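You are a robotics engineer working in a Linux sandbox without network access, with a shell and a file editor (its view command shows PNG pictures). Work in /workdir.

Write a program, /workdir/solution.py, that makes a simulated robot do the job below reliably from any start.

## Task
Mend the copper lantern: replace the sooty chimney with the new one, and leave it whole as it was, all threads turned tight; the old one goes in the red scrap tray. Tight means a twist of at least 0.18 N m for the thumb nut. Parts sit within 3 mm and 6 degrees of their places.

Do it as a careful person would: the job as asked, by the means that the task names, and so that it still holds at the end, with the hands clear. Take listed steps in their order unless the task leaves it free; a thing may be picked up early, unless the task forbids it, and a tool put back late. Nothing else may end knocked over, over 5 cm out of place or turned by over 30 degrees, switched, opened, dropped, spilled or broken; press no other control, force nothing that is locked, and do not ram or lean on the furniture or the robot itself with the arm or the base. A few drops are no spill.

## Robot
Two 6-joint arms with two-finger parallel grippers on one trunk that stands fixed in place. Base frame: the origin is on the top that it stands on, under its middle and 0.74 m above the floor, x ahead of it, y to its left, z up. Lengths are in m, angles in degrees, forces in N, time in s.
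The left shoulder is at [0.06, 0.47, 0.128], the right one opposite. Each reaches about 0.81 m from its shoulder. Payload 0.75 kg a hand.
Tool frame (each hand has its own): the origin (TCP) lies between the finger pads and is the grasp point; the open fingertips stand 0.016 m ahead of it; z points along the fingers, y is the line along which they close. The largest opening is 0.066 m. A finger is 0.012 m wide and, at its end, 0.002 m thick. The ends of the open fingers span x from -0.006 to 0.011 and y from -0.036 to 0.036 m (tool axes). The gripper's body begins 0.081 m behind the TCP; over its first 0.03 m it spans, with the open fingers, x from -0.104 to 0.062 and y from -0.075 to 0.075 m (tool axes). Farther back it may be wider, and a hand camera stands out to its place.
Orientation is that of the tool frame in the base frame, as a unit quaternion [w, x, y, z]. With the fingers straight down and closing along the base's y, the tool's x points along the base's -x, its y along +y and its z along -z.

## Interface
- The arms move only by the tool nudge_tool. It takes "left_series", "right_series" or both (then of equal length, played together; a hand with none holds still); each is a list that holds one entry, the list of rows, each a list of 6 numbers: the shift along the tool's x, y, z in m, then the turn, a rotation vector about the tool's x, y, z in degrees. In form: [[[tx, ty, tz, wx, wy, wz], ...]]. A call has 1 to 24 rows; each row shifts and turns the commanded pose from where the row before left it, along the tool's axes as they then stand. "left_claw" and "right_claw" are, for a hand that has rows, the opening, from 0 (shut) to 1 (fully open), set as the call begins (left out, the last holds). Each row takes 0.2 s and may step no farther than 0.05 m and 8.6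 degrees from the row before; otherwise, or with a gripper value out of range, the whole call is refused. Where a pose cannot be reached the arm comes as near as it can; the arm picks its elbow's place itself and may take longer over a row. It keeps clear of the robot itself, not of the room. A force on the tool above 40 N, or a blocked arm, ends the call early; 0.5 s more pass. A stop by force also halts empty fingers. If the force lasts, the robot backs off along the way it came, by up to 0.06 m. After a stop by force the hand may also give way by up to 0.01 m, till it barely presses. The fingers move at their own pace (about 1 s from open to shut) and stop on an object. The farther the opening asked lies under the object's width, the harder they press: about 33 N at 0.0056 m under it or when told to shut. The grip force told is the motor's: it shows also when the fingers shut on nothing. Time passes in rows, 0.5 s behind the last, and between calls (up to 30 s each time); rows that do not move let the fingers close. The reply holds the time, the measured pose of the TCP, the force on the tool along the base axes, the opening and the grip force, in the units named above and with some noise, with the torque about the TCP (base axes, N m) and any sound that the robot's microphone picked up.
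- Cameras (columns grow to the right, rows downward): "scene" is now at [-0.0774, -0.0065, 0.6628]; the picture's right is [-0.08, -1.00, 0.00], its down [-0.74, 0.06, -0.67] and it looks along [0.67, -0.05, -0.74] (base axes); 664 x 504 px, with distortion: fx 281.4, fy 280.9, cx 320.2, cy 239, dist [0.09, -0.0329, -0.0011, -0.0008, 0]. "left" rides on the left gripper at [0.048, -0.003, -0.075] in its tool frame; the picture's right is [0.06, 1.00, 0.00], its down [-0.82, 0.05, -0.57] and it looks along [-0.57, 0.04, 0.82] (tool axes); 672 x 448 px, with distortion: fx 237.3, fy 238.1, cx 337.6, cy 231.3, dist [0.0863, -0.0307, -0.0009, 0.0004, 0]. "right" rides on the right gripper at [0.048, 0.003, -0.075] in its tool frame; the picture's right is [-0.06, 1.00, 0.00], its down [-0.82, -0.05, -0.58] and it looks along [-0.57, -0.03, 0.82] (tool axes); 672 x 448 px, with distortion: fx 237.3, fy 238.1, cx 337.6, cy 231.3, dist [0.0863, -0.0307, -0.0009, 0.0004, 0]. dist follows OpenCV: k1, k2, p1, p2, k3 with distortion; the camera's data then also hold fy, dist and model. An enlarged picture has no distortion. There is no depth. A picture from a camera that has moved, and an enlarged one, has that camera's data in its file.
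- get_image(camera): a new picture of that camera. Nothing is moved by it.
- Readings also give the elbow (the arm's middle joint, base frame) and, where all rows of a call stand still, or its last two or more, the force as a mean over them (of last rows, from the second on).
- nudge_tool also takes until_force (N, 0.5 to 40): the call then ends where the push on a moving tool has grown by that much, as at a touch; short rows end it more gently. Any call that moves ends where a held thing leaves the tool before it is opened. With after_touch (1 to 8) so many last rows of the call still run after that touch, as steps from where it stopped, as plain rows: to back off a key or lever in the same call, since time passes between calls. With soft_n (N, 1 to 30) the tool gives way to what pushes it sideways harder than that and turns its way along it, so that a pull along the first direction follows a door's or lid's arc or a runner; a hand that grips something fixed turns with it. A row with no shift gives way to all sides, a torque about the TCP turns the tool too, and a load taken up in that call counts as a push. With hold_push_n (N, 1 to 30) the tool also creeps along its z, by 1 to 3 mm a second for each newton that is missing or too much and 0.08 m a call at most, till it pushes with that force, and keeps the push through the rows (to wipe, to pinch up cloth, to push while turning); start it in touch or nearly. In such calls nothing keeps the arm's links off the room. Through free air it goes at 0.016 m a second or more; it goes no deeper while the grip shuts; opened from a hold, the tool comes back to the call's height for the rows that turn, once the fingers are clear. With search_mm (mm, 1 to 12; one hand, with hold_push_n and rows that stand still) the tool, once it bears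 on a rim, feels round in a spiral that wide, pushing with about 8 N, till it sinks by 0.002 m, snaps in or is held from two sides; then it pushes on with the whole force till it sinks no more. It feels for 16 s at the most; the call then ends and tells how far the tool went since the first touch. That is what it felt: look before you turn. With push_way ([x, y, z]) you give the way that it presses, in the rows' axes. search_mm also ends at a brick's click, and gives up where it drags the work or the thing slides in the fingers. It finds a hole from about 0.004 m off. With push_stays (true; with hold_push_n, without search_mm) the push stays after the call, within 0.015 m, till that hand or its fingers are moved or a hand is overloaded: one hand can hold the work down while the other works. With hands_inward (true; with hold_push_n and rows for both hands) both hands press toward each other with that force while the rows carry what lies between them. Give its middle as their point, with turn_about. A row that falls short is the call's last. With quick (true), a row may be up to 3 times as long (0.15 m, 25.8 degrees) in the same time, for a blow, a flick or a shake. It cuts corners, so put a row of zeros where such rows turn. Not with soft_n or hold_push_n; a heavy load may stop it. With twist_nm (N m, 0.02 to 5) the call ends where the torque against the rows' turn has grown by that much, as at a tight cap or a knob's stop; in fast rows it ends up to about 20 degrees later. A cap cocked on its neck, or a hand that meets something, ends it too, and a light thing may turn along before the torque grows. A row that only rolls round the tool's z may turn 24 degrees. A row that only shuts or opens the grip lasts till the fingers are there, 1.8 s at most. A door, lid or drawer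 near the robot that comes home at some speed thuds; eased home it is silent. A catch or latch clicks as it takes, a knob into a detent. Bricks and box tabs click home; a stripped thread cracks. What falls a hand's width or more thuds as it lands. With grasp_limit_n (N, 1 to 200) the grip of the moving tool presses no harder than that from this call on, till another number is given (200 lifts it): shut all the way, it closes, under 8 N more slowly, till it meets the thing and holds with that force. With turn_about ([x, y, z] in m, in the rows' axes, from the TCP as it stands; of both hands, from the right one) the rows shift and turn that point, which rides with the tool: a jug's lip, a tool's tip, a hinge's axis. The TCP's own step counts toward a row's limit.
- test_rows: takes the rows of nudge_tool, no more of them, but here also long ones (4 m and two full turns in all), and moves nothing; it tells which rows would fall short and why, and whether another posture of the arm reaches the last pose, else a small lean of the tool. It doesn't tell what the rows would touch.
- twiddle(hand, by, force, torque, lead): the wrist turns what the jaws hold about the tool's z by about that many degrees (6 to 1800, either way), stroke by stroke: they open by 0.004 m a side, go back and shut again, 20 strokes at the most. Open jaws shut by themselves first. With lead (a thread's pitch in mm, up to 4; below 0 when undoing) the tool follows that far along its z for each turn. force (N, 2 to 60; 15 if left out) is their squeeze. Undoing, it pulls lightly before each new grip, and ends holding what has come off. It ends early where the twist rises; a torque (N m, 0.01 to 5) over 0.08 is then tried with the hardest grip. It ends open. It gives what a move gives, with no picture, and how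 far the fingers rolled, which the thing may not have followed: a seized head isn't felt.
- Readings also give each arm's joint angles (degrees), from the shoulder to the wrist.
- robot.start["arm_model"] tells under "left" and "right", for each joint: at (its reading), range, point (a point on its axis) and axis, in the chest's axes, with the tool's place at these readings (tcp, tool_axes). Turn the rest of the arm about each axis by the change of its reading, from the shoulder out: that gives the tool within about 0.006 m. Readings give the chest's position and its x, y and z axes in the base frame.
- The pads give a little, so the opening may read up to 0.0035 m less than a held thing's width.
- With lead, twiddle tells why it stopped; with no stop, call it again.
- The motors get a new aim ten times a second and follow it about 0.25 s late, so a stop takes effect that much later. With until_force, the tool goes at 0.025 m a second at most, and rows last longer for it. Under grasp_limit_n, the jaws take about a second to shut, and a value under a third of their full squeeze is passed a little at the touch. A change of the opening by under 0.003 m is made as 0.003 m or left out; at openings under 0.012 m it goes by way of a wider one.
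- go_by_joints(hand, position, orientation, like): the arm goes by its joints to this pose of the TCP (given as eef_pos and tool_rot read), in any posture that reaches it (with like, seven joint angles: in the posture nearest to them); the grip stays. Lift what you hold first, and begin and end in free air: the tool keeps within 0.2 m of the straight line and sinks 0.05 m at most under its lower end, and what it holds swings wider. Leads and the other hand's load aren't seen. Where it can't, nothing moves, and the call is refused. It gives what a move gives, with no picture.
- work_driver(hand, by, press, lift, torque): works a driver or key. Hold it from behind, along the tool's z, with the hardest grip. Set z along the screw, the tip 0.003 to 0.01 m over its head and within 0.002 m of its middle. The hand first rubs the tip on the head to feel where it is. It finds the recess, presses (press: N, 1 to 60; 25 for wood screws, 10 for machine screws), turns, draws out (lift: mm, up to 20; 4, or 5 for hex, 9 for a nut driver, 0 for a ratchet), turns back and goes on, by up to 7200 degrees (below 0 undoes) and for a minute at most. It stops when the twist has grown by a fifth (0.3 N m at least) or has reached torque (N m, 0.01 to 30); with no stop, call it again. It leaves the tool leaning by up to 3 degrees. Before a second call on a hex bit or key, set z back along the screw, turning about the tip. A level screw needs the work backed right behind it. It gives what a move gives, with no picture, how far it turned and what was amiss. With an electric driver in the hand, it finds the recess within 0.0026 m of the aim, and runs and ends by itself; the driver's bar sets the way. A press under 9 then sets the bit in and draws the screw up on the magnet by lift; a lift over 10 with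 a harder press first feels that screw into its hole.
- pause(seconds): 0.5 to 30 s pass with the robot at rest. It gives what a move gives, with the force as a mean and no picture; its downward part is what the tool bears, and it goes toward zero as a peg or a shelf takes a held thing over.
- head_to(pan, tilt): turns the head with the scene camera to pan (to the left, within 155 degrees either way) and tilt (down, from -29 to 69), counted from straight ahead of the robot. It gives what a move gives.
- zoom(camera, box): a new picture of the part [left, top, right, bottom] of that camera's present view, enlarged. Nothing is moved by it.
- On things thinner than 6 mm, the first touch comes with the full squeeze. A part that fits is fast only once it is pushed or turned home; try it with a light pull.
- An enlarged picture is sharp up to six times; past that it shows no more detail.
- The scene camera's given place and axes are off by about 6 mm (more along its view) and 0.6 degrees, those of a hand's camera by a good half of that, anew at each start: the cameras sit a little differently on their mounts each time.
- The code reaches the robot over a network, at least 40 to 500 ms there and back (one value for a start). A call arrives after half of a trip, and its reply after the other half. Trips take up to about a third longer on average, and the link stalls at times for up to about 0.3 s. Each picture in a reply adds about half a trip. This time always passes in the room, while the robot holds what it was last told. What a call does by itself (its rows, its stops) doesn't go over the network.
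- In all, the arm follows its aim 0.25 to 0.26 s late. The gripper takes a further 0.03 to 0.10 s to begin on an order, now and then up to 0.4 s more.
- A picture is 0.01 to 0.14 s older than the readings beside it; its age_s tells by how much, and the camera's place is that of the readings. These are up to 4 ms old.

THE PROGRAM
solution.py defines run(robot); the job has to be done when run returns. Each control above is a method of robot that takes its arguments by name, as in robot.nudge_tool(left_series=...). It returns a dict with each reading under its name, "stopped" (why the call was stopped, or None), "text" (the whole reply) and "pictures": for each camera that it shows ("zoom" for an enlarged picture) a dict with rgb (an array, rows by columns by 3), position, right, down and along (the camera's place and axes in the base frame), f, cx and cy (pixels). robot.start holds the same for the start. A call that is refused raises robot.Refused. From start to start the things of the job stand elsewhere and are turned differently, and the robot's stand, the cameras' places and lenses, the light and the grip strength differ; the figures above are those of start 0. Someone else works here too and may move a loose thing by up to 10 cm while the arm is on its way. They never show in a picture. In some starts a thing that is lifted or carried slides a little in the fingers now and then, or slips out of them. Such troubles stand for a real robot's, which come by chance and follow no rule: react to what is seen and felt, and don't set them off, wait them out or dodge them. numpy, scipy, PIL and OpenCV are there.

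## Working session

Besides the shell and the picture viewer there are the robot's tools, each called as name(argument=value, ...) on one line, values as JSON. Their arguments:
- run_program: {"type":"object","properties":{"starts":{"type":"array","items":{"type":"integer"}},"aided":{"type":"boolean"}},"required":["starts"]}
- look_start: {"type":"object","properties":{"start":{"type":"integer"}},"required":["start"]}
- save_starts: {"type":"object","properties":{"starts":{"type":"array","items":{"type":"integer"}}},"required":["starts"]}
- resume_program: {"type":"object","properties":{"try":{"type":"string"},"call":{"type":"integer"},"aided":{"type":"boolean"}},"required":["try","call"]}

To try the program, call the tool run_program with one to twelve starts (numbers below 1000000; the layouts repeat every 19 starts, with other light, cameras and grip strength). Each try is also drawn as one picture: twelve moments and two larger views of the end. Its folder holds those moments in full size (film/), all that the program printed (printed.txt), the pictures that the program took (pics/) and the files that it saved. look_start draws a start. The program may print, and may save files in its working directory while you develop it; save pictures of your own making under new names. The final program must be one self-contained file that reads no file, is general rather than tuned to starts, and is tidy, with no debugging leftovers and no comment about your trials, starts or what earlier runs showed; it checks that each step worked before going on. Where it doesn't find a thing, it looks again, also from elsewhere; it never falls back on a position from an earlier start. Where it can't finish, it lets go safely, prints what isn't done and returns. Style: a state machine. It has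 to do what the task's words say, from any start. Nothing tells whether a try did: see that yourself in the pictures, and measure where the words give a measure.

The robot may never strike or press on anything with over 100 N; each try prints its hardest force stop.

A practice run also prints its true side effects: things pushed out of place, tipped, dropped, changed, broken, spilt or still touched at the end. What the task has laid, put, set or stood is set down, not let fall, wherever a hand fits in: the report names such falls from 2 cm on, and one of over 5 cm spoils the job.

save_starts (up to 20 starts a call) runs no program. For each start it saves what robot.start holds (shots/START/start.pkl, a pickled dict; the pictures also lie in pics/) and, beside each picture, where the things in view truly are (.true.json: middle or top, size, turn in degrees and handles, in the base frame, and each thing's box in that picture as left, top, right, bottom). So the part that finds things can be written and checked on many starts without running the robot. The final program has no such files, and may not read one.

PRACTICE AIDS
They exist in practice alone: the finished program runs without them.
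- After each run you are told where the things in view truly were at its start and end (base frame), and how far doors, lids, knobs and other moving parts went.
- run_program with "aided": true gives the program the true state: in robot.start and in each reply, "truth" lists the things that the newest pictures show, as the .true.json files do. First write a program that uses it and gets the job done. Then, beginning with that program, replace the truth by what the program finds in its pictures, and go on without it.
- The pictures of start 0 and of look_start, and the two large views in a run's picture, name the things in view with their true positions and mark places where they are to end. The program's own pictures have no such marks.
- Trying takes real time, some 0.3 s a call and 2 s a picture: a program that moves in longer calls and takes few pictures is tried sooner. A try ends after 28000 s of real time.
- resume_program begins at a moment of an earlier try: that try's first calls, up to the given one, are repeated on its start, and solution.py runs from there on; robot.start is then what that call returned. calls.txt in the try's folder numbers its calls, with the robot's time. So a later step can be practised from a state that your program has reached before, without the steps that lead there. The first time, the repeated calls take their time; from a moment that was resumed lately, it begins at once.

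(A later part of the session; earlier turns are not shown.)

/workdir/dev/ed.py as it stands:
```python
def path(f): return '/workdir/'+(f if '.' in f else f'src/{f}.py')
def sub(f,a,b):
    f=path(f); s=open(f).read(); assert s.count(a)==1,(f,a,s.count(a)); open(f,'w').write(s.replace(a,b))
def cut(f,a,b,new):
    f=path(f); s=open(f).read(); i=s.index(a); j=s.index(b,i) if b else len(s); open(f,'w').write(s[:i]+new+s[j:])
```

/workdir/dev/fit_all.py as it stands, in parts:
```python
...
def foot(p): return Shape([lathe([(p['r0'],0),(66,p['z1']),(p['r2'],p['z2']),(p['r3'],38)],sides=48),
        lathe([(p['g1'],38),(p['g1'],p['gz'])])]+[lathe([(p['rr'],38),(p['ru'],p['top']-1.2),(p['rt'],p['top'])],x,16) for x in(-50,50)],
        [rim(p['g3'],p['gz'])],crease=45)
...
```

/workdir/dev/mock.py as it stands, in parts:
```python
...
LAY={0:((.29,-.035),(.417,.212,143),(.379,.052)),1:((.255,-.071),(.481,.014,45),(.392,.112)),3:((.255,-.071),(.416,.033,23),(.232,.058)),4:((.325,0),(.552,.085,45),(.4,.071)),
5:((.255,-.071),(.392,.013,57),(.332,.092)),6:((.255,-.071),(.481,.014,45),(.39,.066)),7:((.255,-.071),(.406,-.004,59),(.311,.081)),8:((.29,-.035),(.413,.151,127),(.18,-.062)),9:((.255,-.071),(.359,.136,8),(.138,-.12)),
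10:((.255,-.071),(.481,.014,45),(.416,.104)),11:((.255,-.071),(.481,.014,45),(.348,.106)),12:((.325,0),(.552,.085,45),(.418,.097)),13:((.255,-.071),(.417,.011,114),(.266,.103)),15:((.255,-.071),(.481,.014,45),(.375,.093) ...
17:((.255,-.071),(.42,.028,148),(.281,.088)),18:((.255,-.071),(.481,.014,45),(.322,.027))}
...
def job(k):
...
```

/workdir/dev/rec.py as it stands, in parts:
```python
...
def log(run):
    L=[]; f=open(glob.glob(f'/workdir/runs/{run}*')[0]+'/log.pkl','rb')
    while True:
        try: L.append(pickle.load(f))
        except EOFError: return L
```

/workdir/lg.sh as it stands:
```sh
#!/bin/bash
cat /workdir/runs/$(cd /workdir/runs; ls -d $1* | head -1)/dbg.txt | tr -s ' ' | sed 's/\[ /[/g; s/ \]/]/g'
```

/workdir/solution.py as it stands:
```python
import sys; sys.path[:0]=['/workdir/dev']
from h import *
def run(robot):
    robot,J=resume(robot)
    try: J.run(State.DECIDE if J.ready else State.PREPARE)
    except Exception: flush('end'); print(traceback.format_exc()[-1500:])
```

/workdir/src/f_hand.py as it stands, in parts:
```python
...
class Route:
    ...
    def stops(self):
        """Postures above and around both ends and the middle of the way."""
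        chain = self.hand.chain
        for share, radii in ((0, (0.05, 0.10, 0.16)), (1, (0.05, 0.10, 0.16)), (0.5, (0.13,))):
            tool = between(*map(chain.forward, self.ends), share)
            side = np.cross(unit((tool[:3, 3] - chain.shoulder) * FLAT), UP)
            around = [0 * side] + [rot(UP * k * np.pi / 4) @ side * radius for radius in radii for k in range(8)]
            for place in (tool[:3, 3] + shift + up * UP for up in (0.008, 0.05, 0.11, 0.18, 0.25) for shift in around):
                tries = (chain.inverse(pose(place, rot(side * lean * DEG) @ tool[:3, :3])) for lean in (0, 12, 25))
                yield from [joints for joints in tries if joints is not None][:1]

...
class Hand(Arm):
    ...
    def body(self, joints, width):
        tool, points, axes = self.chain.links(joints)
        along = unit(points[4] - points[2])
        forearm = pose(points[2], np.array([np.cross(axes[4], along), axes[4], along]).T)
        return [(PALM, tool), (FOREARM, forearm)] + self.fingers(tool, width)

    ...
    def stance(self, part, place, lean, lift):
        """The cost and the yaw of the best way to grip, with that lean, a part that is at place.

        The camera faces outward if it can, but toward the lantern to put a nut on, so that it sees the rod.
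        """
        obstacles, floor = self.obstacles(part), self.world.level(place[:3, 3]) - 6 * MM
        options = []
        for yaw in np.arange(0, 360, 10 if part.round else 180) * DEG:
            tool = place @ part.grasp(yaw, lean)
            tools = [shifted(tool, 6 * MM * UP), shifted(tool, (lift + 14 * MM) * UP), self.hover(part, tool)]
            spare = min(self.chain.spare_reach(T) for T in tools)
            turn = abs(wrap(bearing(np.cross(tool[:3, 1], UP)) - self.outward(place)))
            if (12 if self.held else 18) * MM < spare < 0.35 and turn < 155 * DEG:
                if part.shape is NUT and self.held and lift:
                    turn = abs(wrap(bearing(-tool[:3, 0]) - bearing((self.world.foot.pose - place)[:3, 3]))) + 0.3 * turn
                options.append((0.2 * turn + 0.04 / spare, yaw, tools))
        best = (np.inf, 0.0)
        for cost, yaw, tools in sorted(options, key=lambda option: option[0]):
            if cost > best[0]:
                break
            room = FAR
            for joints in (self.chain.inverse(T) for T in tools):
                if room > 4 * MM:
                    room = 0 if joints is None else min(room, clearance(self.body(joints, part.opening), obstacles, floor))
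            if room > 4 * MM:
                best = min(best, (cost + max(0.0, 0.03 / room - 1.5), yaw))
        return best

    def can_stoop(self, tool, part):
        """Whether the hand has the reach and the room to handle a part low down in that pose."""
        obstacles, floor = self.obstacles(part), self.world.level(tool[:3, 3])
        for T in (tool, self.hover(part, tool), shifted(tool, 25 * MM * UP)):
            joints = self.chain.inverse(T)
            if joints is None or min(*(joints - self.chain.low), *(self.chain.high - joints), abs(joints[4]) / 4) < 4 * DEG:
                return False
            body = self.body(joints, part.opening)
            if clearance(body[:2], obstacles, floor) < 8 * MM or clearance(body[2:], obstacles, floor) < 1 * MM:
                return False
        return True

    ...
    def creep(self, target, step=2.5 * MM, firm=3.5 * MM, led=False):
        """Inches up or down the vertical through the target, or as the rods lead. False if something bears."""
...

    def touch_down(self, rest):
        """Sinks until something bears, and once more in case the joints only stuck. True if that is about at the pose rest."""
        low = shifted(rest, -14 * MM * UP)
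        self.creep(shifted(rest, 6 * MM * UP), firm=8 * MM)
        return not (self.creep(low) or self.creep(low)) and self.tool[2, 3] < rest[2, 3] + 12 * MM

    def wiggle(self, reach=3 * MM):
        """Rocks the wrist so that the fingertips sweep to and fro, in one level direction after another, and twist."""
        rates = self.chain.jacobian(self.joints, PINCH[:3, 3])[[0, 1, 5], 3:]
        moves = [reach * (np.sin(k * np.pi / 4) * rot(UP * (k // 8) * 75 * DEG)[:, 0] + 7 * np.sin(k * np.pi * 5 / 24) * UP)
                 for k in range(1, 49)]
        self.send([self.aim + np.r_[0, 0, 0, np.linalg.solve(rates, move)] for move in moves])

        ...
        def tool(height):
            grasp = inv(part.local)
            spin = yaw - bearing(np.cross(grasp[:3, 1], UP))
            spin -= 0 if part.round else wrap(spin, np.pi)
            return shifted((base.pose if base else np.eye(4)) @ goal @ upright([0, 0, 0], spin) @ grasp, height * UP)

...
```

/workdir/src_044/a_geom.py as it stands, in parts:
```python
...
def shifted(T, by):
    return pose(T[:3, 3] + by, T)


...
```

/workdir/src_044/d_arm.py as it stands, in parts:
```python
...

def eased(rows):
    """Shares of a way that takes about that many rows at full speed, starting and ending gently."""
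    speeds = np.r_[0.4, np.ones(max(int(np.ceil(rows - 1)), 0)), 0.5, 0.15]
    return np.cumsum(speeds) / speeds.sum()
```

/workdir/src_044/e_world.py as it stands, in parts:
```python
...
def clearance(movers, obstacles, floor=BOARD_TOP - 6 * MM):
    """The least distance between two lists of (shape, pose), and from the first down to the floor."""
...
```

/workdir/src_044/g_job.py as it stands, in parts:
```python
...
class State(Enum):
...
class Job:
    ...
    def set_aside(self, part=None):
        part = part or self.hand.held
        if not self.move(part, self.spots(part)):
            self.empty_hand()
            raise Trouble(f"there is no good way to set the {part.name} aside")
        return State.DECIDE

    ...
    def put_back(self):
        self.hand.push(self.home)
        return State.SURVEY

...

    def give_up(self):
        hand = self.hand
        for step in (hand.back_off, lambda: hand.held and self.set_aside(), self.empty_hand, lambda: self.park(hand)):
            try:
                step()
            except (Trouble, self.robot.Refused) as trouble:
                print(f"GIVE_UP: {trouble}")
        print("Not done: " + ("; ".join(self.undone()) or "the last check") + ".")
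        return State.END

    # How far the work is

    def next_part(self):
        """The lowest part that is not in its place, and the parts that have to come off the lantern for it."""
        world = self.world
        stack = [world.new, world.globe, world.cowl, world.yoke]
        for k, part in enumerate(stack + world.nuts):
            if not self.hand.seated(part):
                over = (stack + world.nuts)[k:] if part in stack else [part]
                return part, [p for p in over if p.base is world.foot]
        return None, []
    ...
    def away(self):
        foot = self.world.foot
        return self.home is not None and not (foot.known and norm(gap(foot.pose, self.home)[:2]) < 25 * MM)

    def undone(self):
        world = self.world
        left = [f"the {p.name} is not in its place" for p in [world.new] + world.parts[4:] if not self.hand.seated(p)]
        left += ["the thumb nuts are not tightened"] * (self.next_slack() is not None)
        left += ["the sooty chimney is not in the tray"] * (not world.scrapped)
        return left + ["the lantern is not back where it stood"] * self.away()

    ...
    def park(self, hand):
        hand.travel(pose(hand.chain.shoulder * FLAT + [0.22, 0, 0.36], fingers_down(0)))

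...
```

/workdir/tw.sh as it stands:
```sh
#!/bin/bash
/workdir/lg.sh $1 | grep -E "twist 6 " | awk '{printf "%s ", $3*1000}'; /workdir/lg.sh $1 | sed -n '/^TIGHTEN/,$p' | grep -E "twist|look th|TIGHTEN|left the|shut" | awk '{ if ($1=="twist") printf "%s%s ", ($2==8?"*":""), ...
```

```bash
cd /workdir; cat > pk.sh <<'E'
#!/bin/bash
for d in /workdir/runs/$1*; do n=$(basename $d); echo "$n $(/workdir/lg.sh $n | awk '/^TIGHTEN -?[0-9]/{if(s)printf "%s/%d ",m,c; s=1;m=0;c=0} $1=="twist"&&s{c++; if($3>m)m=$3} END{printf "%s/%d",m,c}') free $(/workdir/lg.sh $n | awk '$1=="twist"&&$2==6{print $3}' | sort -n | awk '{a[NR]=$1}END{print a[int(NR/2)]}')"; done
E
chmod +x pk.sh; ./pk.sh 044; ./tw.sh 044_start175 | cut -c1-200; ./lg.sh 044_start156 | grep -B8 -A60 "found no way there" | grep -vE "^ +(fit|travel|true)|^FIND" | cut -c1-170 | head -50
```

```text
044_start152 0.372/31 0.368/17 0.419/2 free 0.127
044_start153 0.369/40 0.355/7 0.376/2 free 0.106
044_start154 0.407/31 0.387/9 0.339/5 free 0.14
044_start155 0.314/32 0.33/13 0.376/2 free 0.103
044_start156 0.353/29 0.313/15 0.387/6 free 0.061
044_start157 0.384/32 0.368/10 0.309/4 free 0.113
044_start158 0.338/34 0.316/9 0.368/2 free 0.064
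044_start160 0.401/32 0.425/20 0.492/4 free 0.152
044_start164 0.302/33 0.334/11 0.398/7 free 0.084
044_start171 0.392/29 0.425/15 0.374/3 free 0.124
044_start175 0.317/36 0.339/9 0.259/5 0.293/6 free 0.089
74 118 76 67 94 91 94 83 123 89 86 81 89 103 TIGHTEN -50
 look thumb nut [207.9 -109.6 177.1] 114.6 dq [-0.4 0.4 2.3 1.4 -1.5] local [0. 0. 0.1] 0.0
 look thumb nut [208.4 -109.2 177.] 114.3 dq [-0.3 0.5 2.2 1.3 -1.5] local [0. 0. -0.] 0.0
 64 63 *55 *79 *87 *72 *103 *89 *84 
 75 82 *88 *108 *82 *159 118 169 173 172 186 208 180 206 
 250 260 264 298 303 314 317 314 309 305 293 270 198 
 look thumb nut [207.1 -111.2 176.7] -55.8 dq [-0.4 0.4 2.2 1.7 -1.5] local [0. 0. -0.3] 0.0
TIGHTEN 50
 look thumb nut [278.5 -38.4 177.1] 108.4 dq [-0.4 0.4 2.2 1.2 -1.5] local [0. 0. 0.1] 0.0
 look thumb nut [277. -39.9 176.7] 108.2 dq [-0.3 0.5 2.3 1.7 -1.5] local [0. 0. -0.3] 0.0
 232 248 249 237 247 268 271 327 339 
 look thumb nut [278.6 -38.8 176.5] 84.9 dq [-0.3 0.4 2.1 1.3 -1.5] local [0. 0. -0.5] 0.0
TIGHTEN -50
 look thumb nut [207.7 -109.9 176.5] -58.5 dq [-0.3 0.4 2.2 1.4 -1.5] local [0. 0. -0.5] 0.0
 look thumb nut [207.9 -109.5 176.4] -58.8 dq [-0.3 0.4 2.2 1.3 -1.5] local [0. 0. -0.6] 0.0
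 259 230 257 208 176 
 look thumb nut [206.8 -111. 176.4] -87.7 dq [-0.3 0.5 2.3 1.7 -1.5] local [0. 0. -0.6] 0.0
TIGHTEN: a thumb nut does not come tight
TIGHTEN -50
 look thumb nut [207.5 -109.8 176.5] -89.3 dq [-0.3 0.4 2.2 1.4 -1.5] local [0. 0. -0.5] 0.0
 look thumb nut [208. -109.2 176.2] -89.7 dq [-0.3 0.5 2.1 1.3 -1.5] local [0. 0. -0.8] 0.0
 293 289 273 251 220 164 
 look thumb nut [207. -111. 176.4] -120.6 dq [-0.3 0.4 2.2 1.7 -1.5] local [0. 0. -0.6] 0.0
 #488 663.1 r shut/relax 4 [364.9 -174.7 75.4] lag [0.1 0.8 0.6 -0.2 0.2 0.1] F [0.1 1.7 -0.9] Tz -0.01 w 30.8
 #489 664.3 r settle/glide 3 [365.2 -175. 86.3] lag [0.3 1.3 1. 0.1 0.2 0.3] F [-0.3 0.2 -5.1] Tz -0.01 w 30.8
KEEP 489
===== SCRAP 664.3 cpu 91
PLACE sooty chimney [-23. -10. 4.] scrap tray yaw -3
 #491 668.2 r travel/sweep 5 [401.8 -143. 133.] lag [0.1 0.2 1.3 -1.3 0.4 1.2] F [-5. -2.8 -0.6] Tz -0.09 w 30.8
 #492 669.4 r sweep/sweep 3 [402. -142.8 133.2] lag [0.1 0.2 1.2 -1. 0.4 1.1] F [-3.3 -2.2 0.] Tz -0.03 w 30.8
SCRAP: it found no way there; nothing moved
===== recover 669.4
 #495 673.1 r back_off/glide 11 [400. -142.3 201.4] lag [-0.1 1.2 1.5 -1.6 0. 1.9] F [-1.1 -1. -5.] Tz 0.0 w 30.4
===== survey 673.1
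 #496 675.4 r sweep/sweep 4 [422.7 -143.7 238.2] lag [0.3 1.4 1.2 1.4 -0.6 -1.3] F [-0.9 0.1 -2.7] Tz -0.06 w 30.4
 #499 686.6 r travel/sweep 44 [276.3 -469.4 364.8] lag [0.5 0.7 1. 0.2 -0.1 -0.3] F [0.8 -0.1 -3.7] Tz 0.13 w 30.4
PLACE sooty chimney [244. -306. 10.] None yaw 70
 #509 711.2 r travel/sweep 26 [246.3 -310.3 197.9] lag [-0.3 0.2 -0.1 -0.6 -0.1 0.6] F [0.8 -1. 1.8] Tz 0.05 w 30.4
 #510 713.0 r travel/sweep 6 [246.3 -311. 89.1] lag [0.1 0.2 -0.1 -0.5 -0.1 0.4] F [1.2 -0.6 2.4] Tz 0.05 w 30.4
 #512 714.1 r touch_down/creep 2 [244.3 -306.9 87.1] lag [-0.6 1.2 0.1 0. -0.1 -0.8] F [4. -0.2 -3.1] Tz 0.02 w 30.4
 #513 715.1 r touch_down/creep 2 [243.5 -306.9 84.1] lag [-0.4 0.1 0.9 -0.2 -0.2 -0.5] F [-3.9 -0.7 0.6] Tz -0.05 w 30.4
 #514 716.1 r touch_down/creep 2 [244.9 -307.1 82.3] lag [0.3 0.1 0.7 -0.5 -0. 0.2] F [-3.2 0.4 1.7] Tz 0.04 w 30.4
 #515 717.1 r touch_down/creep 2 [245.5 -307.2 81.] lag [0.3 0.2 -0. -0.5 -0.1 -0.] F [1.6 0.1 1.6] Tz 0.04 w 30.4
 #516 718.0 r touch_down/creep 2 [244.9 -307.3 79.2] lag [0.2 0.1 -0.1 -0.5 0.1 -0.] F [1.2 0. 2.] Tz 0.02 w 30.4
 #517 719.0 r touch_down/creep 2 [245.2 -307.1 76.5] lag [0.3 0.2 -0.1 -0.4 -0.1 0.] F [2.3 -2.1 2.8] Tz 0.15 w 30.4
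 #518 720.0 r touch_down/creep 2 [245.3 -307.1 76.4] lag [0.2 -0.3 -0.1 -0.3 0.2 0.5] F [0.6 -1.3 8.] Tz 0.1 w 30.4
 #519 721.0 r touch_down/creep 2 [245.3 -306.6 76.3] lag [-0.6 -0.4 -0. 0.3 0.4 0.2] F [1.2 -4.5 12.5] Tz 0.06 w 30.4
 #520 722.5 r touch_down/creep 2 [244.7 -306.7 73.5] lag [-0.2 0.2 0.7 -0.3 -0.1 0.2] F [-4.6 -1.1 -1.4] Tz -0.03 w 30.0
 #521 723.5 r touch_down/creep 2 [245.4 -306.5 72.3] lag [0.4 0.2 -0.3 -0.3 0.2 0.3] F [-0.5 0.9 2.1] Tz -0.02 w 30.0
 #522 724.5 r touch_down/creep 2 [245.2 -306.5 70.6] lag [0.4 0.2 -0.2 -0. 0.1 0.2] F [1.2 -0.1 5.1] Tz -0.07 w 30.4
 #523 725.4 r touch_down/creep 2 [244.8 -307.6 68.9] lag [0.1 0.2 -0.1 -0. 0.3 0.1] F [-0.1 -1.8 10.] Tz -0.03 w 30.0
 #524 726.4 r touch_down/creep 2 [245.3 -308.1 66.3] lag [-0.6 0.2 -0.1 -0.1 0.2 -0.] F [1.3 0.7 2.6] Tz -0.06 w 30.0
 #525 727.4 r touch_down/creep 2 [244.6 -307.8 63.4] lag [-0.6 0.1 0.1 -0.1 0. -0.2] F [1.7 -0.4 2.2] Tz 0.0 w 30.4
 #526 728.4 r touch_down/creep 2 [244.6 -307.3 60.9] lag [-0.5 0.1 0.7 -0.3 -0.1 0.2] F [-5.8 -1. 3.1] Tz -0.07 w 30.0
UNLOAD: the sooty chimney does not touch down where it should
===== recover 728.4
 #528 732.0 r back_off/glide 11 [248. -307.3 129.] lag [-0.2 1.2 1. -0.1 -0.4 -0.7] F [-0.1 0. -3.8] Tz -0.04 w 30.0
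===== survey 732.0
 #530 739.3 r travel/sweep 28 [276.4 -470.7 362.2] lag [0.1 0.7 1. 0.1 -0. -0.7] F [0.3 0.5 -3.] Tz 0.07 w 30.0
```

```bash
cd /workdir; grep -nE "^ *49[2-4]\b" runs/044_start156/calls.txt | cut -c1-400; python - <<'E'
import sys; sys.path[:0]=['/workdir/dev']
import rec,glob,numpy as np
for run in sorted(glob.glob('/workdir/runs/04[234]*')):
    L=rec.log(run.split('/')[-1]); o=[]
    for n,(name,k,r) in (L.items() if isinstance(L,dict) else enumerate(L)):
        if name=='go_by_joints' and abs(k['like'][5])<12: o.append((np.round(k['like'][4:]).astype(int).tolist(), 'NO' if r.get('stopped') else np.round(r['right_joint angles'][4:]).astype(int).tolist()))
    if o: print(run[-12:],*o)
E
./lg.sh 044_start156 | grep -A150 "does not touch down" | grep -E "^(PICK|PLACE|GATHER|=====|UNLO)|look" | head -16 | cut -c1-170
```

```text
492:492 669.4 s nudge_tool
493:493 670.3 s go_by_joints
494:494 673.1 s nudge_tool
042_start133 ([0, -8, 0], [-2, -8, 2]) ([-1, 8, 1], [-2, 8, 2]) ([-6, -8, 4], [-4, -7, 3]) ([-2, 8, 1], [-1, 8, 1]) ([-3, -8, 2], [-6, -7, 5]) ([-2, 8, 2], [-2, 8, 1])
042_start135 ([24, -8, -18], [24, -7, -18]) ([6, 8, 3], [8, 8, 1])
042_start137 ([-1, -8, 0], [0, -7, -1]) ([-4, 8, 2], [-4, 8, 1])
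043_start141 ([-12, -8, 0], [-12, -8, 0]) ([5, 8, 3], [7, 8, 0])
043_start145 ([2, -8, -1], [1, -7, 0]) ([-1, 8, 4], [-1, 8, 4])
043_start147 ([12, -8, -9], [14, -7, -11]) ([-2, 8, 6], [-2, 8, 6])
044_start152 ([-4, -8, -15], [-4, -7, -15]) ([7, 8, -4], [6, 8, -3])
044_start154 ([-4, -8, 14], [-5, -8, 15]) ([-2, 8, 4], [-1, 8, 3]) ([32, -8, 0], [31, -8, 1]) ([33, 8, -13], [32, 8, -12])
044_start156 ([-2, -8, -10], [-2, -7, -9]) ([2, 8, 1], [0, 8, 2]) ([11, -8, -10], [12, -7, -10]) ([65, -5, -64], [64, -5, -63]) ([133, 8, -132], [135, 8, -134]) ([31, -8, -3], [31, -7, -3]) ([21, 8, -12], [19, 8, -10])
044_start160 ([-31, -8, 18], [-32, -7, 19]) ([-31, 8, 12], [-31, 8, 12]) ([1, -8, 5], [1, -8, 4]) ([27, 8, -12], [29, 8, -14])
044_start164 ([18, -8, -9], [19, -7, -10]) ([-3, 8, 4], [-2, 8, 4]) ([30, -8, -3], [28, -7, -1]) ([28, 8, -14], [30, 8, -16])
044_start171 ([-4, -8, -15], [-4, -7, -15]) ([4, 8, 0], [2, 8, 2])
044_start175 ([1, -8, -13], [0, -8, -12]) ([0, 8, 1], [0, 8, 0]) ([31, -8, -2], [29, -7, 0]) ([28, 8, -16], [28, 8, -16])
UNLOAD: the sooty chimney does not touch down where it should
===== recover 728.4
===== survey 732.0
PLACE sooty chimney [244. -306. 10.] None yaw 70
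 look sooty chimney [245.5 -307. 10.] 82.7 dq [-0.9 -0. 1.3 1.1 -0.2]
===== survey 781.5
 look lantern [243.4 -71.9 10.] 43.8 dq [-0.3 0.4 2.5 1.6 -0.9]
 look lantern [243.5 -72. 10.] 43.8 dq [-0.3 0.4 2.4 1.6 -0.9]
===== SCRAP 813.2 cpu 143
PICK sooty chimney [237. -303. 10.] yaw 69 lean 55
 look sooty chimney [246.1 -307.9 10.] 84.2 dq [-0.8 -0.1 1.4 1.1 -0.3]
 look sooty chimney [245.9 -307.4 10.] 83.7 dq [-0.9 -0.1 1.3 1. -0.1]
===== SCRAP 829.1 cpu 146
PLACE sooty chimney [-23. -10. 4.] scrap tray yaw -3
 look sooty chimney [533.4 67.9 14.] 17.3 dq [-0.3 0.3 1.9 1.6 -0.7]
===== PUT_ON 852.5 cpu 148
```

```bash
cd /workdir; cat dev/rec.py | head -40; ./lg.sh 044_start156 | grep -A16 -E "^===== SCRAP 829" | grep -v "  fit" | cut -c1-170; python - <<'E'
import sys; sys.path[:0]=['/workdir/dev']
import rec,glob,numpy as np
L=rec.log('044_start156')
for n in range(488,495):
    try: name,k,r=L[n]
    except Exception: print(n,'-'); continue
    print(n,name,k.get('like'),r.get('right_joint angles'))
E
```

```text
import time, pickle, glob, os, numpy as np
class Rec:
    """Dev proxy: logs each call and reply (pictures by their order in pics/)."""
    def __init__(s,robot):
        s._r=robot; s.start=robot.start; s.Refused=robot.Refused; s._f=open('log.pkl','wb'); s.n=0; s.npic=0
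        s._log('start',{},robot.start)
    def _log(s,name,kw,r):
        d=dict(r); d['pictures']={c:{k:v for k,v in p.items() if k!='rgb'} for c,p in r.get('pictures',{}).items()}
        pickle.dump((name,kw,d),s._f); s._f.flush()
    def __getattr__(s,name):
        def f(**kw):
            s.n+=1
            t=time.time(); r=getattr(s._r,name)(**kw); r['real']=time.time()-t; s._log(name,kw,r); s.last=r; return r
        return f
def load(run):
    from PIL import Image
    L=[]; f=open(run+'/log.pkl','rb')
    while True:
        try: L.append(pickle.load(f))
        except EOFError: break
    files=sorted((p for p in glob.glob(run+'/pics/*.png') if not os.path.basename(p).startswith('000')),key=lambda p:int(os.path.basename(p).split('_')[0]))
    pics=[]; last=L[0][2]
    for name,kw,d in L[1:]:
        if 'time' in d: last=d
        for c,p in d['pictures'].items():
            p=dict(p); p['cam']=kw['camera']; p['read']=last; p['truth']=d.get('truth'); pics.append(p)
    files=files[len(files)-len(pics):]
    for p,fn in zip(pics,files): p['file']=fn; p['rgb']=np.array(Image.open(fn).convert('RGB'))
    return L,pics
def log(run):
    L=[]; f=open(glob.glob(f'/workdir/runs/{run}*')[0]+'/log.pkl','rb')
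    while True:
        try: L.append(pickle.load(f))
        except EOFError: return L
===== SCRAP 829.1 cpu 146
PLACE sooty chimney [-23. -10. 4.] scrap tray yaw -3
 #592 832.2 r travel/sweep 5 [281.7 -275.8 132.4] lag [-0.1 1.1 0.8 -0.7 -0.2 -0.1] F [-0.8 -0.9 -3.9] Tz 0.04 w 30.0
 #593 835.6 r travel/sweep 14 [382.6 5.2 205.8] lag [-0.4 0.2 1.4 -0.4 0.4 -0.3] F [-4.5 -6.4 -0.8] Tz 0.14 w 30.0
 #594 838.0 r travel/sweep 9 [528.2 64.1 120.5] lag [-0.5 0.5 1.3 1.2 0.7 -1.2] F [-6.7 -8.6 0.2] Tz 0.01 w 30.0
 #595 839.2 r travel/sweep 3 [529.8 65.4 117.4] lag [-0.4 0.7 0.1 0.6 0.5 -0.5] F [0.8 1.1 2.1] Tz 0.01 w 30.0
 travel 1.3 s
 #597 841.0 r place/glide 5 [529.6 64.6 91.4] lag [0.2 0.7 -0. 0.6 0.5 -0.8] F [1.9 1.3 0.8] Tz -0.05 w 30.0
 #598 841.9 r touch_down/creep 2 [530.1 62.2 87.5] lag [0.1 0.6 0.3 -0.7 0.4 0.5] F [-0.5 -0.8 0.9] Tz 0.06 w 30.0
 #599 843.0 r touch_down/creep 2 [528.3 64.2 85.7] lag [-0.2 0.4 0.6 -1.3 0.2 1.3] F [1.1 0.4 2.] Tz 0.05 w 30.0
 #600 844.0 r touch_down/creep 2 [527.5 64.8 81.8] lag [0.3 0.6 1.3 0. 0.5 0.] F [-6.2 -7.7 -0.2] Tz -0.01 w 30.0
 #601 845.0 r touch_down/creep 2 [527.8 65.9 80.5] lag [0.4 0.6 0.4 0.2 0.4 -0.1] F [-1.3 -1.8 2.] Tz -0.01 w 30.0
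 #602 846.0 r touch_down/creep 2 [528.1 65.8 80.5] lag [0.5 0.5 0.2 0.3 0.5 -0.1] F [-2.9 -2.3 3.6] Tz -0.01 w 30.0
 #603 846.9 r touch_down/creep 2 [528.7 65.8 80.6] lag [0.4 0.4 0.2 0.6 0.3 -0.4] F [-3.3 -2.9 3.3] Tz -0.04 w 30.0
 #604 847.9 r touch_down/creep 2 [528.8 65.8 80.6] lag [0.5 0.5 0.2 0.1 0.3 -0.1] F [-2.3 -2. 3.4] Tz -0.05 w 30.0
 #605 848.9 r touch_down/creep 2 [529.1 65.9 80.6] lag [0.5 0.5 0.2 0. 0.2 0.1] F [-1.4 -0.9 4.4] Tz -0.01 w 30.0
 #606 849.9 r let_go/relax 2 [529.7 65.8 80.8] lag [0.1 1. 0.8 -0.9 0.3 0.6] F [-1.8 -3.6 0.1] Tz 0.03 w 30.0
488 nudge_tool None [45.7, 3.3, 0.0, 138.6, 9.7, -19.1, -7.6]
489 nudge_tool None [45.7, 1.3, 0.0, 138.1, 11.9, -16.7, -9.8]
490 zoom None None
491 nudge_tool None [45.1, 1.9, 0.0, 124.5, 65.0, -5.2, -63.9]
492 nudge_tool None [45.1, 2.0, 0.0, 124.5, 65.3, -5.2, -64.0]
493 go_by_joints [45.06391858337555, 0.9004483300797556, 0.0, 123.57622897716026, 65.2998176510356, -5.121237164192248, -63.999989455255175] [45.1, 2.0, 0.0, 124.5, 64.4, -5.2, -63.2]
494 nudge_tool None [45.4, -5.0, 0.0, 118.0, 161.0, -14.0, -160.0]
```

```bash
cd /workdir; python - <<'E'
import sys; sys.path[:0]=['/workdir/dev']
from ed import *
sub('f_hand','yield from [joints for joints in tries if joints is not None][:1]','yield from [joints for joints in tries if steerable(joints, 15 * DEG)][:1]')
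sub('f_hand','room = 0 if joints is None else min(room, clearance(self.body(joints, part.opening), obstacles, floor))','room = min(room, clearance(self.body(joints, part.opening), obstacles, floor)) if steerable(joints) else 0')
sub('f_hand','if joints is None or min(*(joints - self.chain.low), *(self.chain.high - joints), abs(joints[4]) / 4) < 4 * DEG:','if not steerable(joints, 16 * DEG) or min(*(joints - self.chain.low), *(self.chain.high - joints)) < 4 * DEG:')
sub('d_arm','''def eased(rows):''','''def steerable(joints, bend=10 * DEG):
    """Whether there is a posture, and its wrist is bent enough for rows to steer it."""
    return joints is not None and abs(joints[4]) > bend


def eased(rows):''')
cut('f_hand','    def touch_down(','    def wiggle(','''    def touch_down(self, rest):
        """Sinks until something bears, and once more if the joints may only have stuck. False if that is well above the pose rest."""
        low = shifted(rest, -14 * MM * UP)
        self.creep(shifted(rest, 6 * MM * UP), firm=8 * MM)
        if not self.creep(low) and (self.force[2] < 9 or self.tool[2, 3] > rest[2, 3] + 3 * MM):
            self.creep(low)
        return self.tool[2, 3] < rest[2, 3] + 12 * MM

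''')
sub('g_job','''        for step in (hand.back_off, lambda: hand.held and self.set_aside(), self.empty_hand, lambda: self.park(hand)):
''','''        for step in (hand.back_off, lambda: hand.held and self.set_aside(), self.empty_hand,
                     lambda: self.away() and self.world.foot.known and not hand.held and self.put_back(), lambda: self.park(hand)):
''')
E
cat > dev/mkall.py <<'E'
import sys; sys.path[:0]=['/workdir/dev']
from mock import *
import io,os
LAY[2]=((.325,0),(.479,.076,-16),(.355,.147)); LAY[16]=((.255,-.071),(.481,.014,45),(.4,.077))
def one(k):
    os.makedirs(f'/tmp/mk{k}',exist_ok=True); os.chdir(f'/tmp/mk{k}')
    J=job(k); so=sys.stdout; sys.stdout=b=io.StringIO(); t=time.time(); e=''
    def stop(): raise AssertionError('ok')
    J.run_down=stop
    try: J.run()
    except AssertionError as x: e=str(x)
    except Exception: e=traceback.format_exc()[-700:]
    sys.stdout=so; L=b.getvalue().split('\n')
    print(k,'moves',sum(l.startswith('PICK') for l in L),'leans',[l.split()[-1] for l in L if l.startswith('PICK') and not l.endswith(' 0')],'jumps',sum(l.startswith('JUMP') for l in L),'straight',sum(l.startswith('STRAIGHT') for l in L),'cpu',round(time.time()-t),e,*[l for l in L if l.split(' ')[0].endswith(':')],flush=True)
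if __name__=='__main__':
    from multiprocessing import Pool
    cv2.setNumThreads(1); Pool(2).map(one,[int(x) for x in sys.argv[1:]] or sorted(LAY),1)
E
OMP_NUM_THREADS=1 OPENBLAS_NUM_THREADS=1 timeout 570 python dev/mkall.py 0 2 4 8 12 1 10 11 7 5
```

```text
2 moves 13 leans ['45', '40'] jumps 2 straight 0 cpu 57 ok
0 moves 13 leans ['20', '75'] jumps 2 straight 0 cpu 64 ok
4 moves 13 leans ['30', '55'] jumps 4 straight 0 cpu 57 ok
8 moves 12 leans ['45'] jumps 2 straight 0 cpu 54 ok
1 moves 13 leans ['35', '25'] jumps 0 straight 0 cpu 48 ok
12 moves 13 leans ['35', '55'] jumps 4 straight 0 cpu 56 ok
10 moves 13 leans ['35', '25'] jumps 0 straight 0 cpu 50 ok
11 moves 13 leans ['30', '25'] jumps 0 straight 0 cpu 48 ok
7 moves 12 leans ['5', '20'] jumps 0 straight 0 cpu 53 ok
5 moves 12 leans ['5', '20'] jumps 0 straight 0 cpu 54 ok
```

```bash
cd /workdir; python - <<'E'
import sys; sys.path[:0]=['/workdir/dev']
from ed import *
cut('g_job','    def give_up(self):','    # How far the work is','''    def give_up(self):
        """Gets clear, sets down what is held, puts the lantern back and tells what is left to do."""
        hand = self.hand
        self.attempt(hand.back_off)
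        if hand.held:
            self.attempt(self.set_aside)
        self.attempt(self.empty_hand)
        if self.away() and self.world.foot.known and not hand.held:
            self.attempt(self.put_back)
        self.attempt(lambda: self.park(hand))
        print("Not done: " + ("; ".join(self.undone()) or "the last check") + ".")
        return State.END

    def attempt(self, step):
        try:
            step()
        except (Trouble, self.robot.Refused) as trouble:
            print(f"GIVE_UP: {trouble}")

''')
E
grep -l "twiddle" runs/*/calls.txt | head; grep -rl "twist_nm\|twiddle" --include=*.py . | head; ls runs | head -40 | tr '\n' ' '; ls runs/044_start155; ./tw.sh 044_start155 | grep -v look | cut -c1-200;  ./tw.sh 044_start164 | grep -v look | cut -c1-200
```

```text
runs/008_start0/calls.txt
./runs/008_start0/solution.py
./runs/012_start0/solution.py
002_start0 003_start0 004_start0 005_start0 006_start0 007_start0 008_start0 009_start0 010_start0 011_start0 012_start0 013_start0 014_start0 015_start6 016_start6 017_start6 018_start4 019_start4 021_start0 021_start12 021_start13 021_start20 021_start24 021_start28 021_start35 021_start8 022_start0 022_start13 022_start4 022_start6 023_start0 024_start4 025_start4 026_start4 027_start13 028_start13 029_start13 030_start0 030_start12 030_start4 115.st
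19.st
196.st
212.st
238.st
256.st
273.st
293.st
312.st
327.st
348.st
366.st
380.st
411.st
423.st
459.st
470.st
500.st
512.st
535.st
551.st
596.st
600.st
613.st
638.st
713.st
728.st
756.st
834.st
899.st
932.st
950.st
97.st
calls.txt
dbg.txt
film
film.png
log.pkl
o000.jpg
o001.jpg
o002.jpg
o003.jpg
o004.jpg
o005.jpg
o006.jpg
o007.jpg
o008.jpg
o009.jpg
o010.jpg
o011.jpg
o012.jpg
o013.jpg
o014.jpg
o015.jpg
o016.jpg
o017.jpg
o018.jpg
o019.jpg
o020.jpg
o021.jpg
o022.jpg
o023.jpg
o024.jpg
o025.jpg
o026.jpg
o027.jpg
o028.jpg
o029.jpg
o030.jpg
o031.jpg
o032.jpg
o033.jpg
o034.jpg
o035.jpg
o036.jpg
o037.jpg
o038.jpg
o039.jpg
o040.jpg
o041.jpg
o042.jpg
o043.jpg
o044.jpg
o045.jpg
o046.jpg
o047.jpg
o048.jpg
o049.jpg
o050.jpg
o051.jpg
o052.jpg
o053.jpg
o054.jpg
o055.jpg
o056.jpg
o057.jpg
o058.jpg
o059.jpg
o060.jpg
o061.jpg
o062.jpg
o063.jpg
o064.jpg
o065.jpg
o066.jpg
o067.jpg
o068.jpg
o069.jpg
o070.jpg
o071.jpg
o072.jpg
o073.jpg
o074.jpg
o075.jpg
o076.jpg
o077.jpg
o078.jpg
o079.jpg
o080.jpg
o081.jpg
o082.jpg
o083.jpg
o084.jpg
o085.jpg
o086.jpg
o087.jpg
o088.jpg
o089.jpg
o090.jpg
o091.jpg
o092.jpg
o093.jpg
o094.jpg
o095.jpg
o096.jpg
o097.jpg
o098.jpg
o099.jpg
o100.jpg
o101.jpg
o102.jpg
o103.jpg
o104.jpg
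o105.jpg
o106.jpg
o107.jpg
o108.jpg
o109.jpg
o110.jpg
o111.jpg
o112.jpg
o113.jpg
o114.jpg
o115.jpg
o116.jpg
o117.jpg
o118.jpg
o119.jpg
o120.jpg
o121.jpg
o122.jpg
o123.jpg
o124.jpg
o125.jpg
o126.jpg
o127.jpg
o128.jpg
o129.jpg
o130.jpg
o131.jpg
o132.jpg
o133.jpg
o134.jpg
o135.jpg
o136.jpg
o137.jpg
o138.jpg
o139.jpg
o140.jpg
o141.jpg
pics
printed.txt
solution.py
views.pkl
103 78 116 113 117 79 106 90 81 116 105 88 123 75 TIGHTEN 50
 72 85 *75 *47 *75 *99 *94 *80 *74 
 76 106 *117 *55 *116 *123 *161 *190 173 203 
 190 249 258 263 266 259 291 314 234 309 312 269 227 
TIGHTEN -50
 239 251 246 248 314 277 284 330 317 292 276 277 213 
TIGHTEN 50
 376 327 
81 80 74 84 82 91 105 85 79 119 90 84 98 96 TIGHTEN 50
 58 76 *95 *80 *90 *98 *85 *85 *77 
 74 66 *100 *114 *142 *131 *158 152 169 197 210 212 
 224 260 258 258 285 302 301 285 272 260 221 185 
TIGHTEN -50
 231 228 250 258 279 278 285 298 311 326 334 
TIGHTEN 50
 205 201 177 166 242 341 398 
```

```bash
cd /workdir; ls; cat build.py; python build.py; wc -l solution.py; python -c "import ast,sys; ast.parse(open('solution.py').read()); print('ok')"
```

```text
build.py
built_040.py
built_044.py
dev
full.py
gr.sh
gremlin.py
gremlin2.py
gremlin3.py
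ins.sh
last.sh
lg.sh
mont.py
ov.sh
pics
pk.sh
runs
shots
solution.py
src
src_022
src_029
src_031
src_032
src_035
src_036
src_037
src_038
src_039
src_042
src_044
start0
t.py
tab.py
tr.sh
tw.sh
v
yk.sh
yoke_test.py
import glob,re,sys
out=[]
for f in sorted(glob.glob('/workdir/src/[a-g]_*.py')):
    out.append(re.sub(r'^from [a-g]_\w+ import \*\n','',open(f).read(),flags=re.M).strip('\n'))
open(sys.argv[1] if len(sys.argv)>1 else '/workdir/solution.py','w').write('\n\n\n'.join(out)+'\n')
2087 solution.py
ok
```

```bash
cd /workdir; cat > dev/unused.py <<'E'
import ast,re,sys
s=open('/workdir/solution.py').read()
t=ast.parse(s)
names=set()
for n in ast.walk(t):
    if isinstance(n,(ast.FunctionDef,ast.ClassDef)): names.add(n.name)
for n in t.body:
    if isinstance(n,ast.Assign):
        for x in n.targets:
            for y in ast.walk(x):
                if isinstance(y,ast.Name): names.add(y.id)
    if isinstance(n,(ast.Import,ast.ImportFrom)):
        for a in n.names: names.add((a.asname or a.name).split('.')[0])
for k in sorted(names):
    if len(re.findall(r'\b'+re.escape(k)+r'\b',s))<2: print('unused',k)
import builtins,symtable
def walk(tb):
    for sy in tb.get_symbols():
        if sy.is_global() and sy.is_referenced() and sy.get_name() not in names and not hasattr(builtins,sy.get_name()): print('undefined',sy.get_name(),'in',tb.get_name())
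    for c in tb.get_children(): walk(c)
walk(symtable.symtable(s,'s','exec'))
E
python dev/unused.py; grep -n "open(\|truth\|imwrite\|\.save\|pickle" solution.py | head; head -40 solution.py; cp solution.py built_045.py; cp -r src src_045
```

```text
unused decide
unused draw_near
unused prepare
unused put_on
unused recover
unused seat_yoke
unused stand_up
unused take_off
undefined x in top
undefined z in top
undefined y in top
undefined side in top
undefined ring in top
"""Mends the copper lantern: takes it apart, scraps the sooty chimney, fits the new one and builds it up again."""
from collections import Counter
from enum import Enum, auto
from functools import lru_cache

import cv2
import numpy as np
from scipy.sparse.csgraph import dijkstra
from scipy.spatial import ConvexHull, cKDTree
from scipy.spatial.transform import Rotation

MM = 0.001
DEG = np.pi / 180
UP = np.array([0.0, 0.0, 1.0])
FLAT = np.array([1.0, 1.0, 0.0])


# ----------------------------------------------------------------------------
# Poses (4 x 4 matrices; m and radians)
# ----------------------------------------------------------------------------

def rot(vector):
    return cv2.Rodrigues(np.array(vector, float))[0]


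def rotvec(matrix):
    return Rotation.from_matrix(matrix[:3, :3]).as_rotvec()


def pose(place=(0, 0, 0), axes=None):
    T = np.eye(4)
    T[:3, 3] = place
    if axes is not None:
        T[:3, :3] = axes[:3, :3]
    return T


def inv(T):
    return pose(-T[:3, :3].T @ T[:3, 3], T[:3, :3].T)
```

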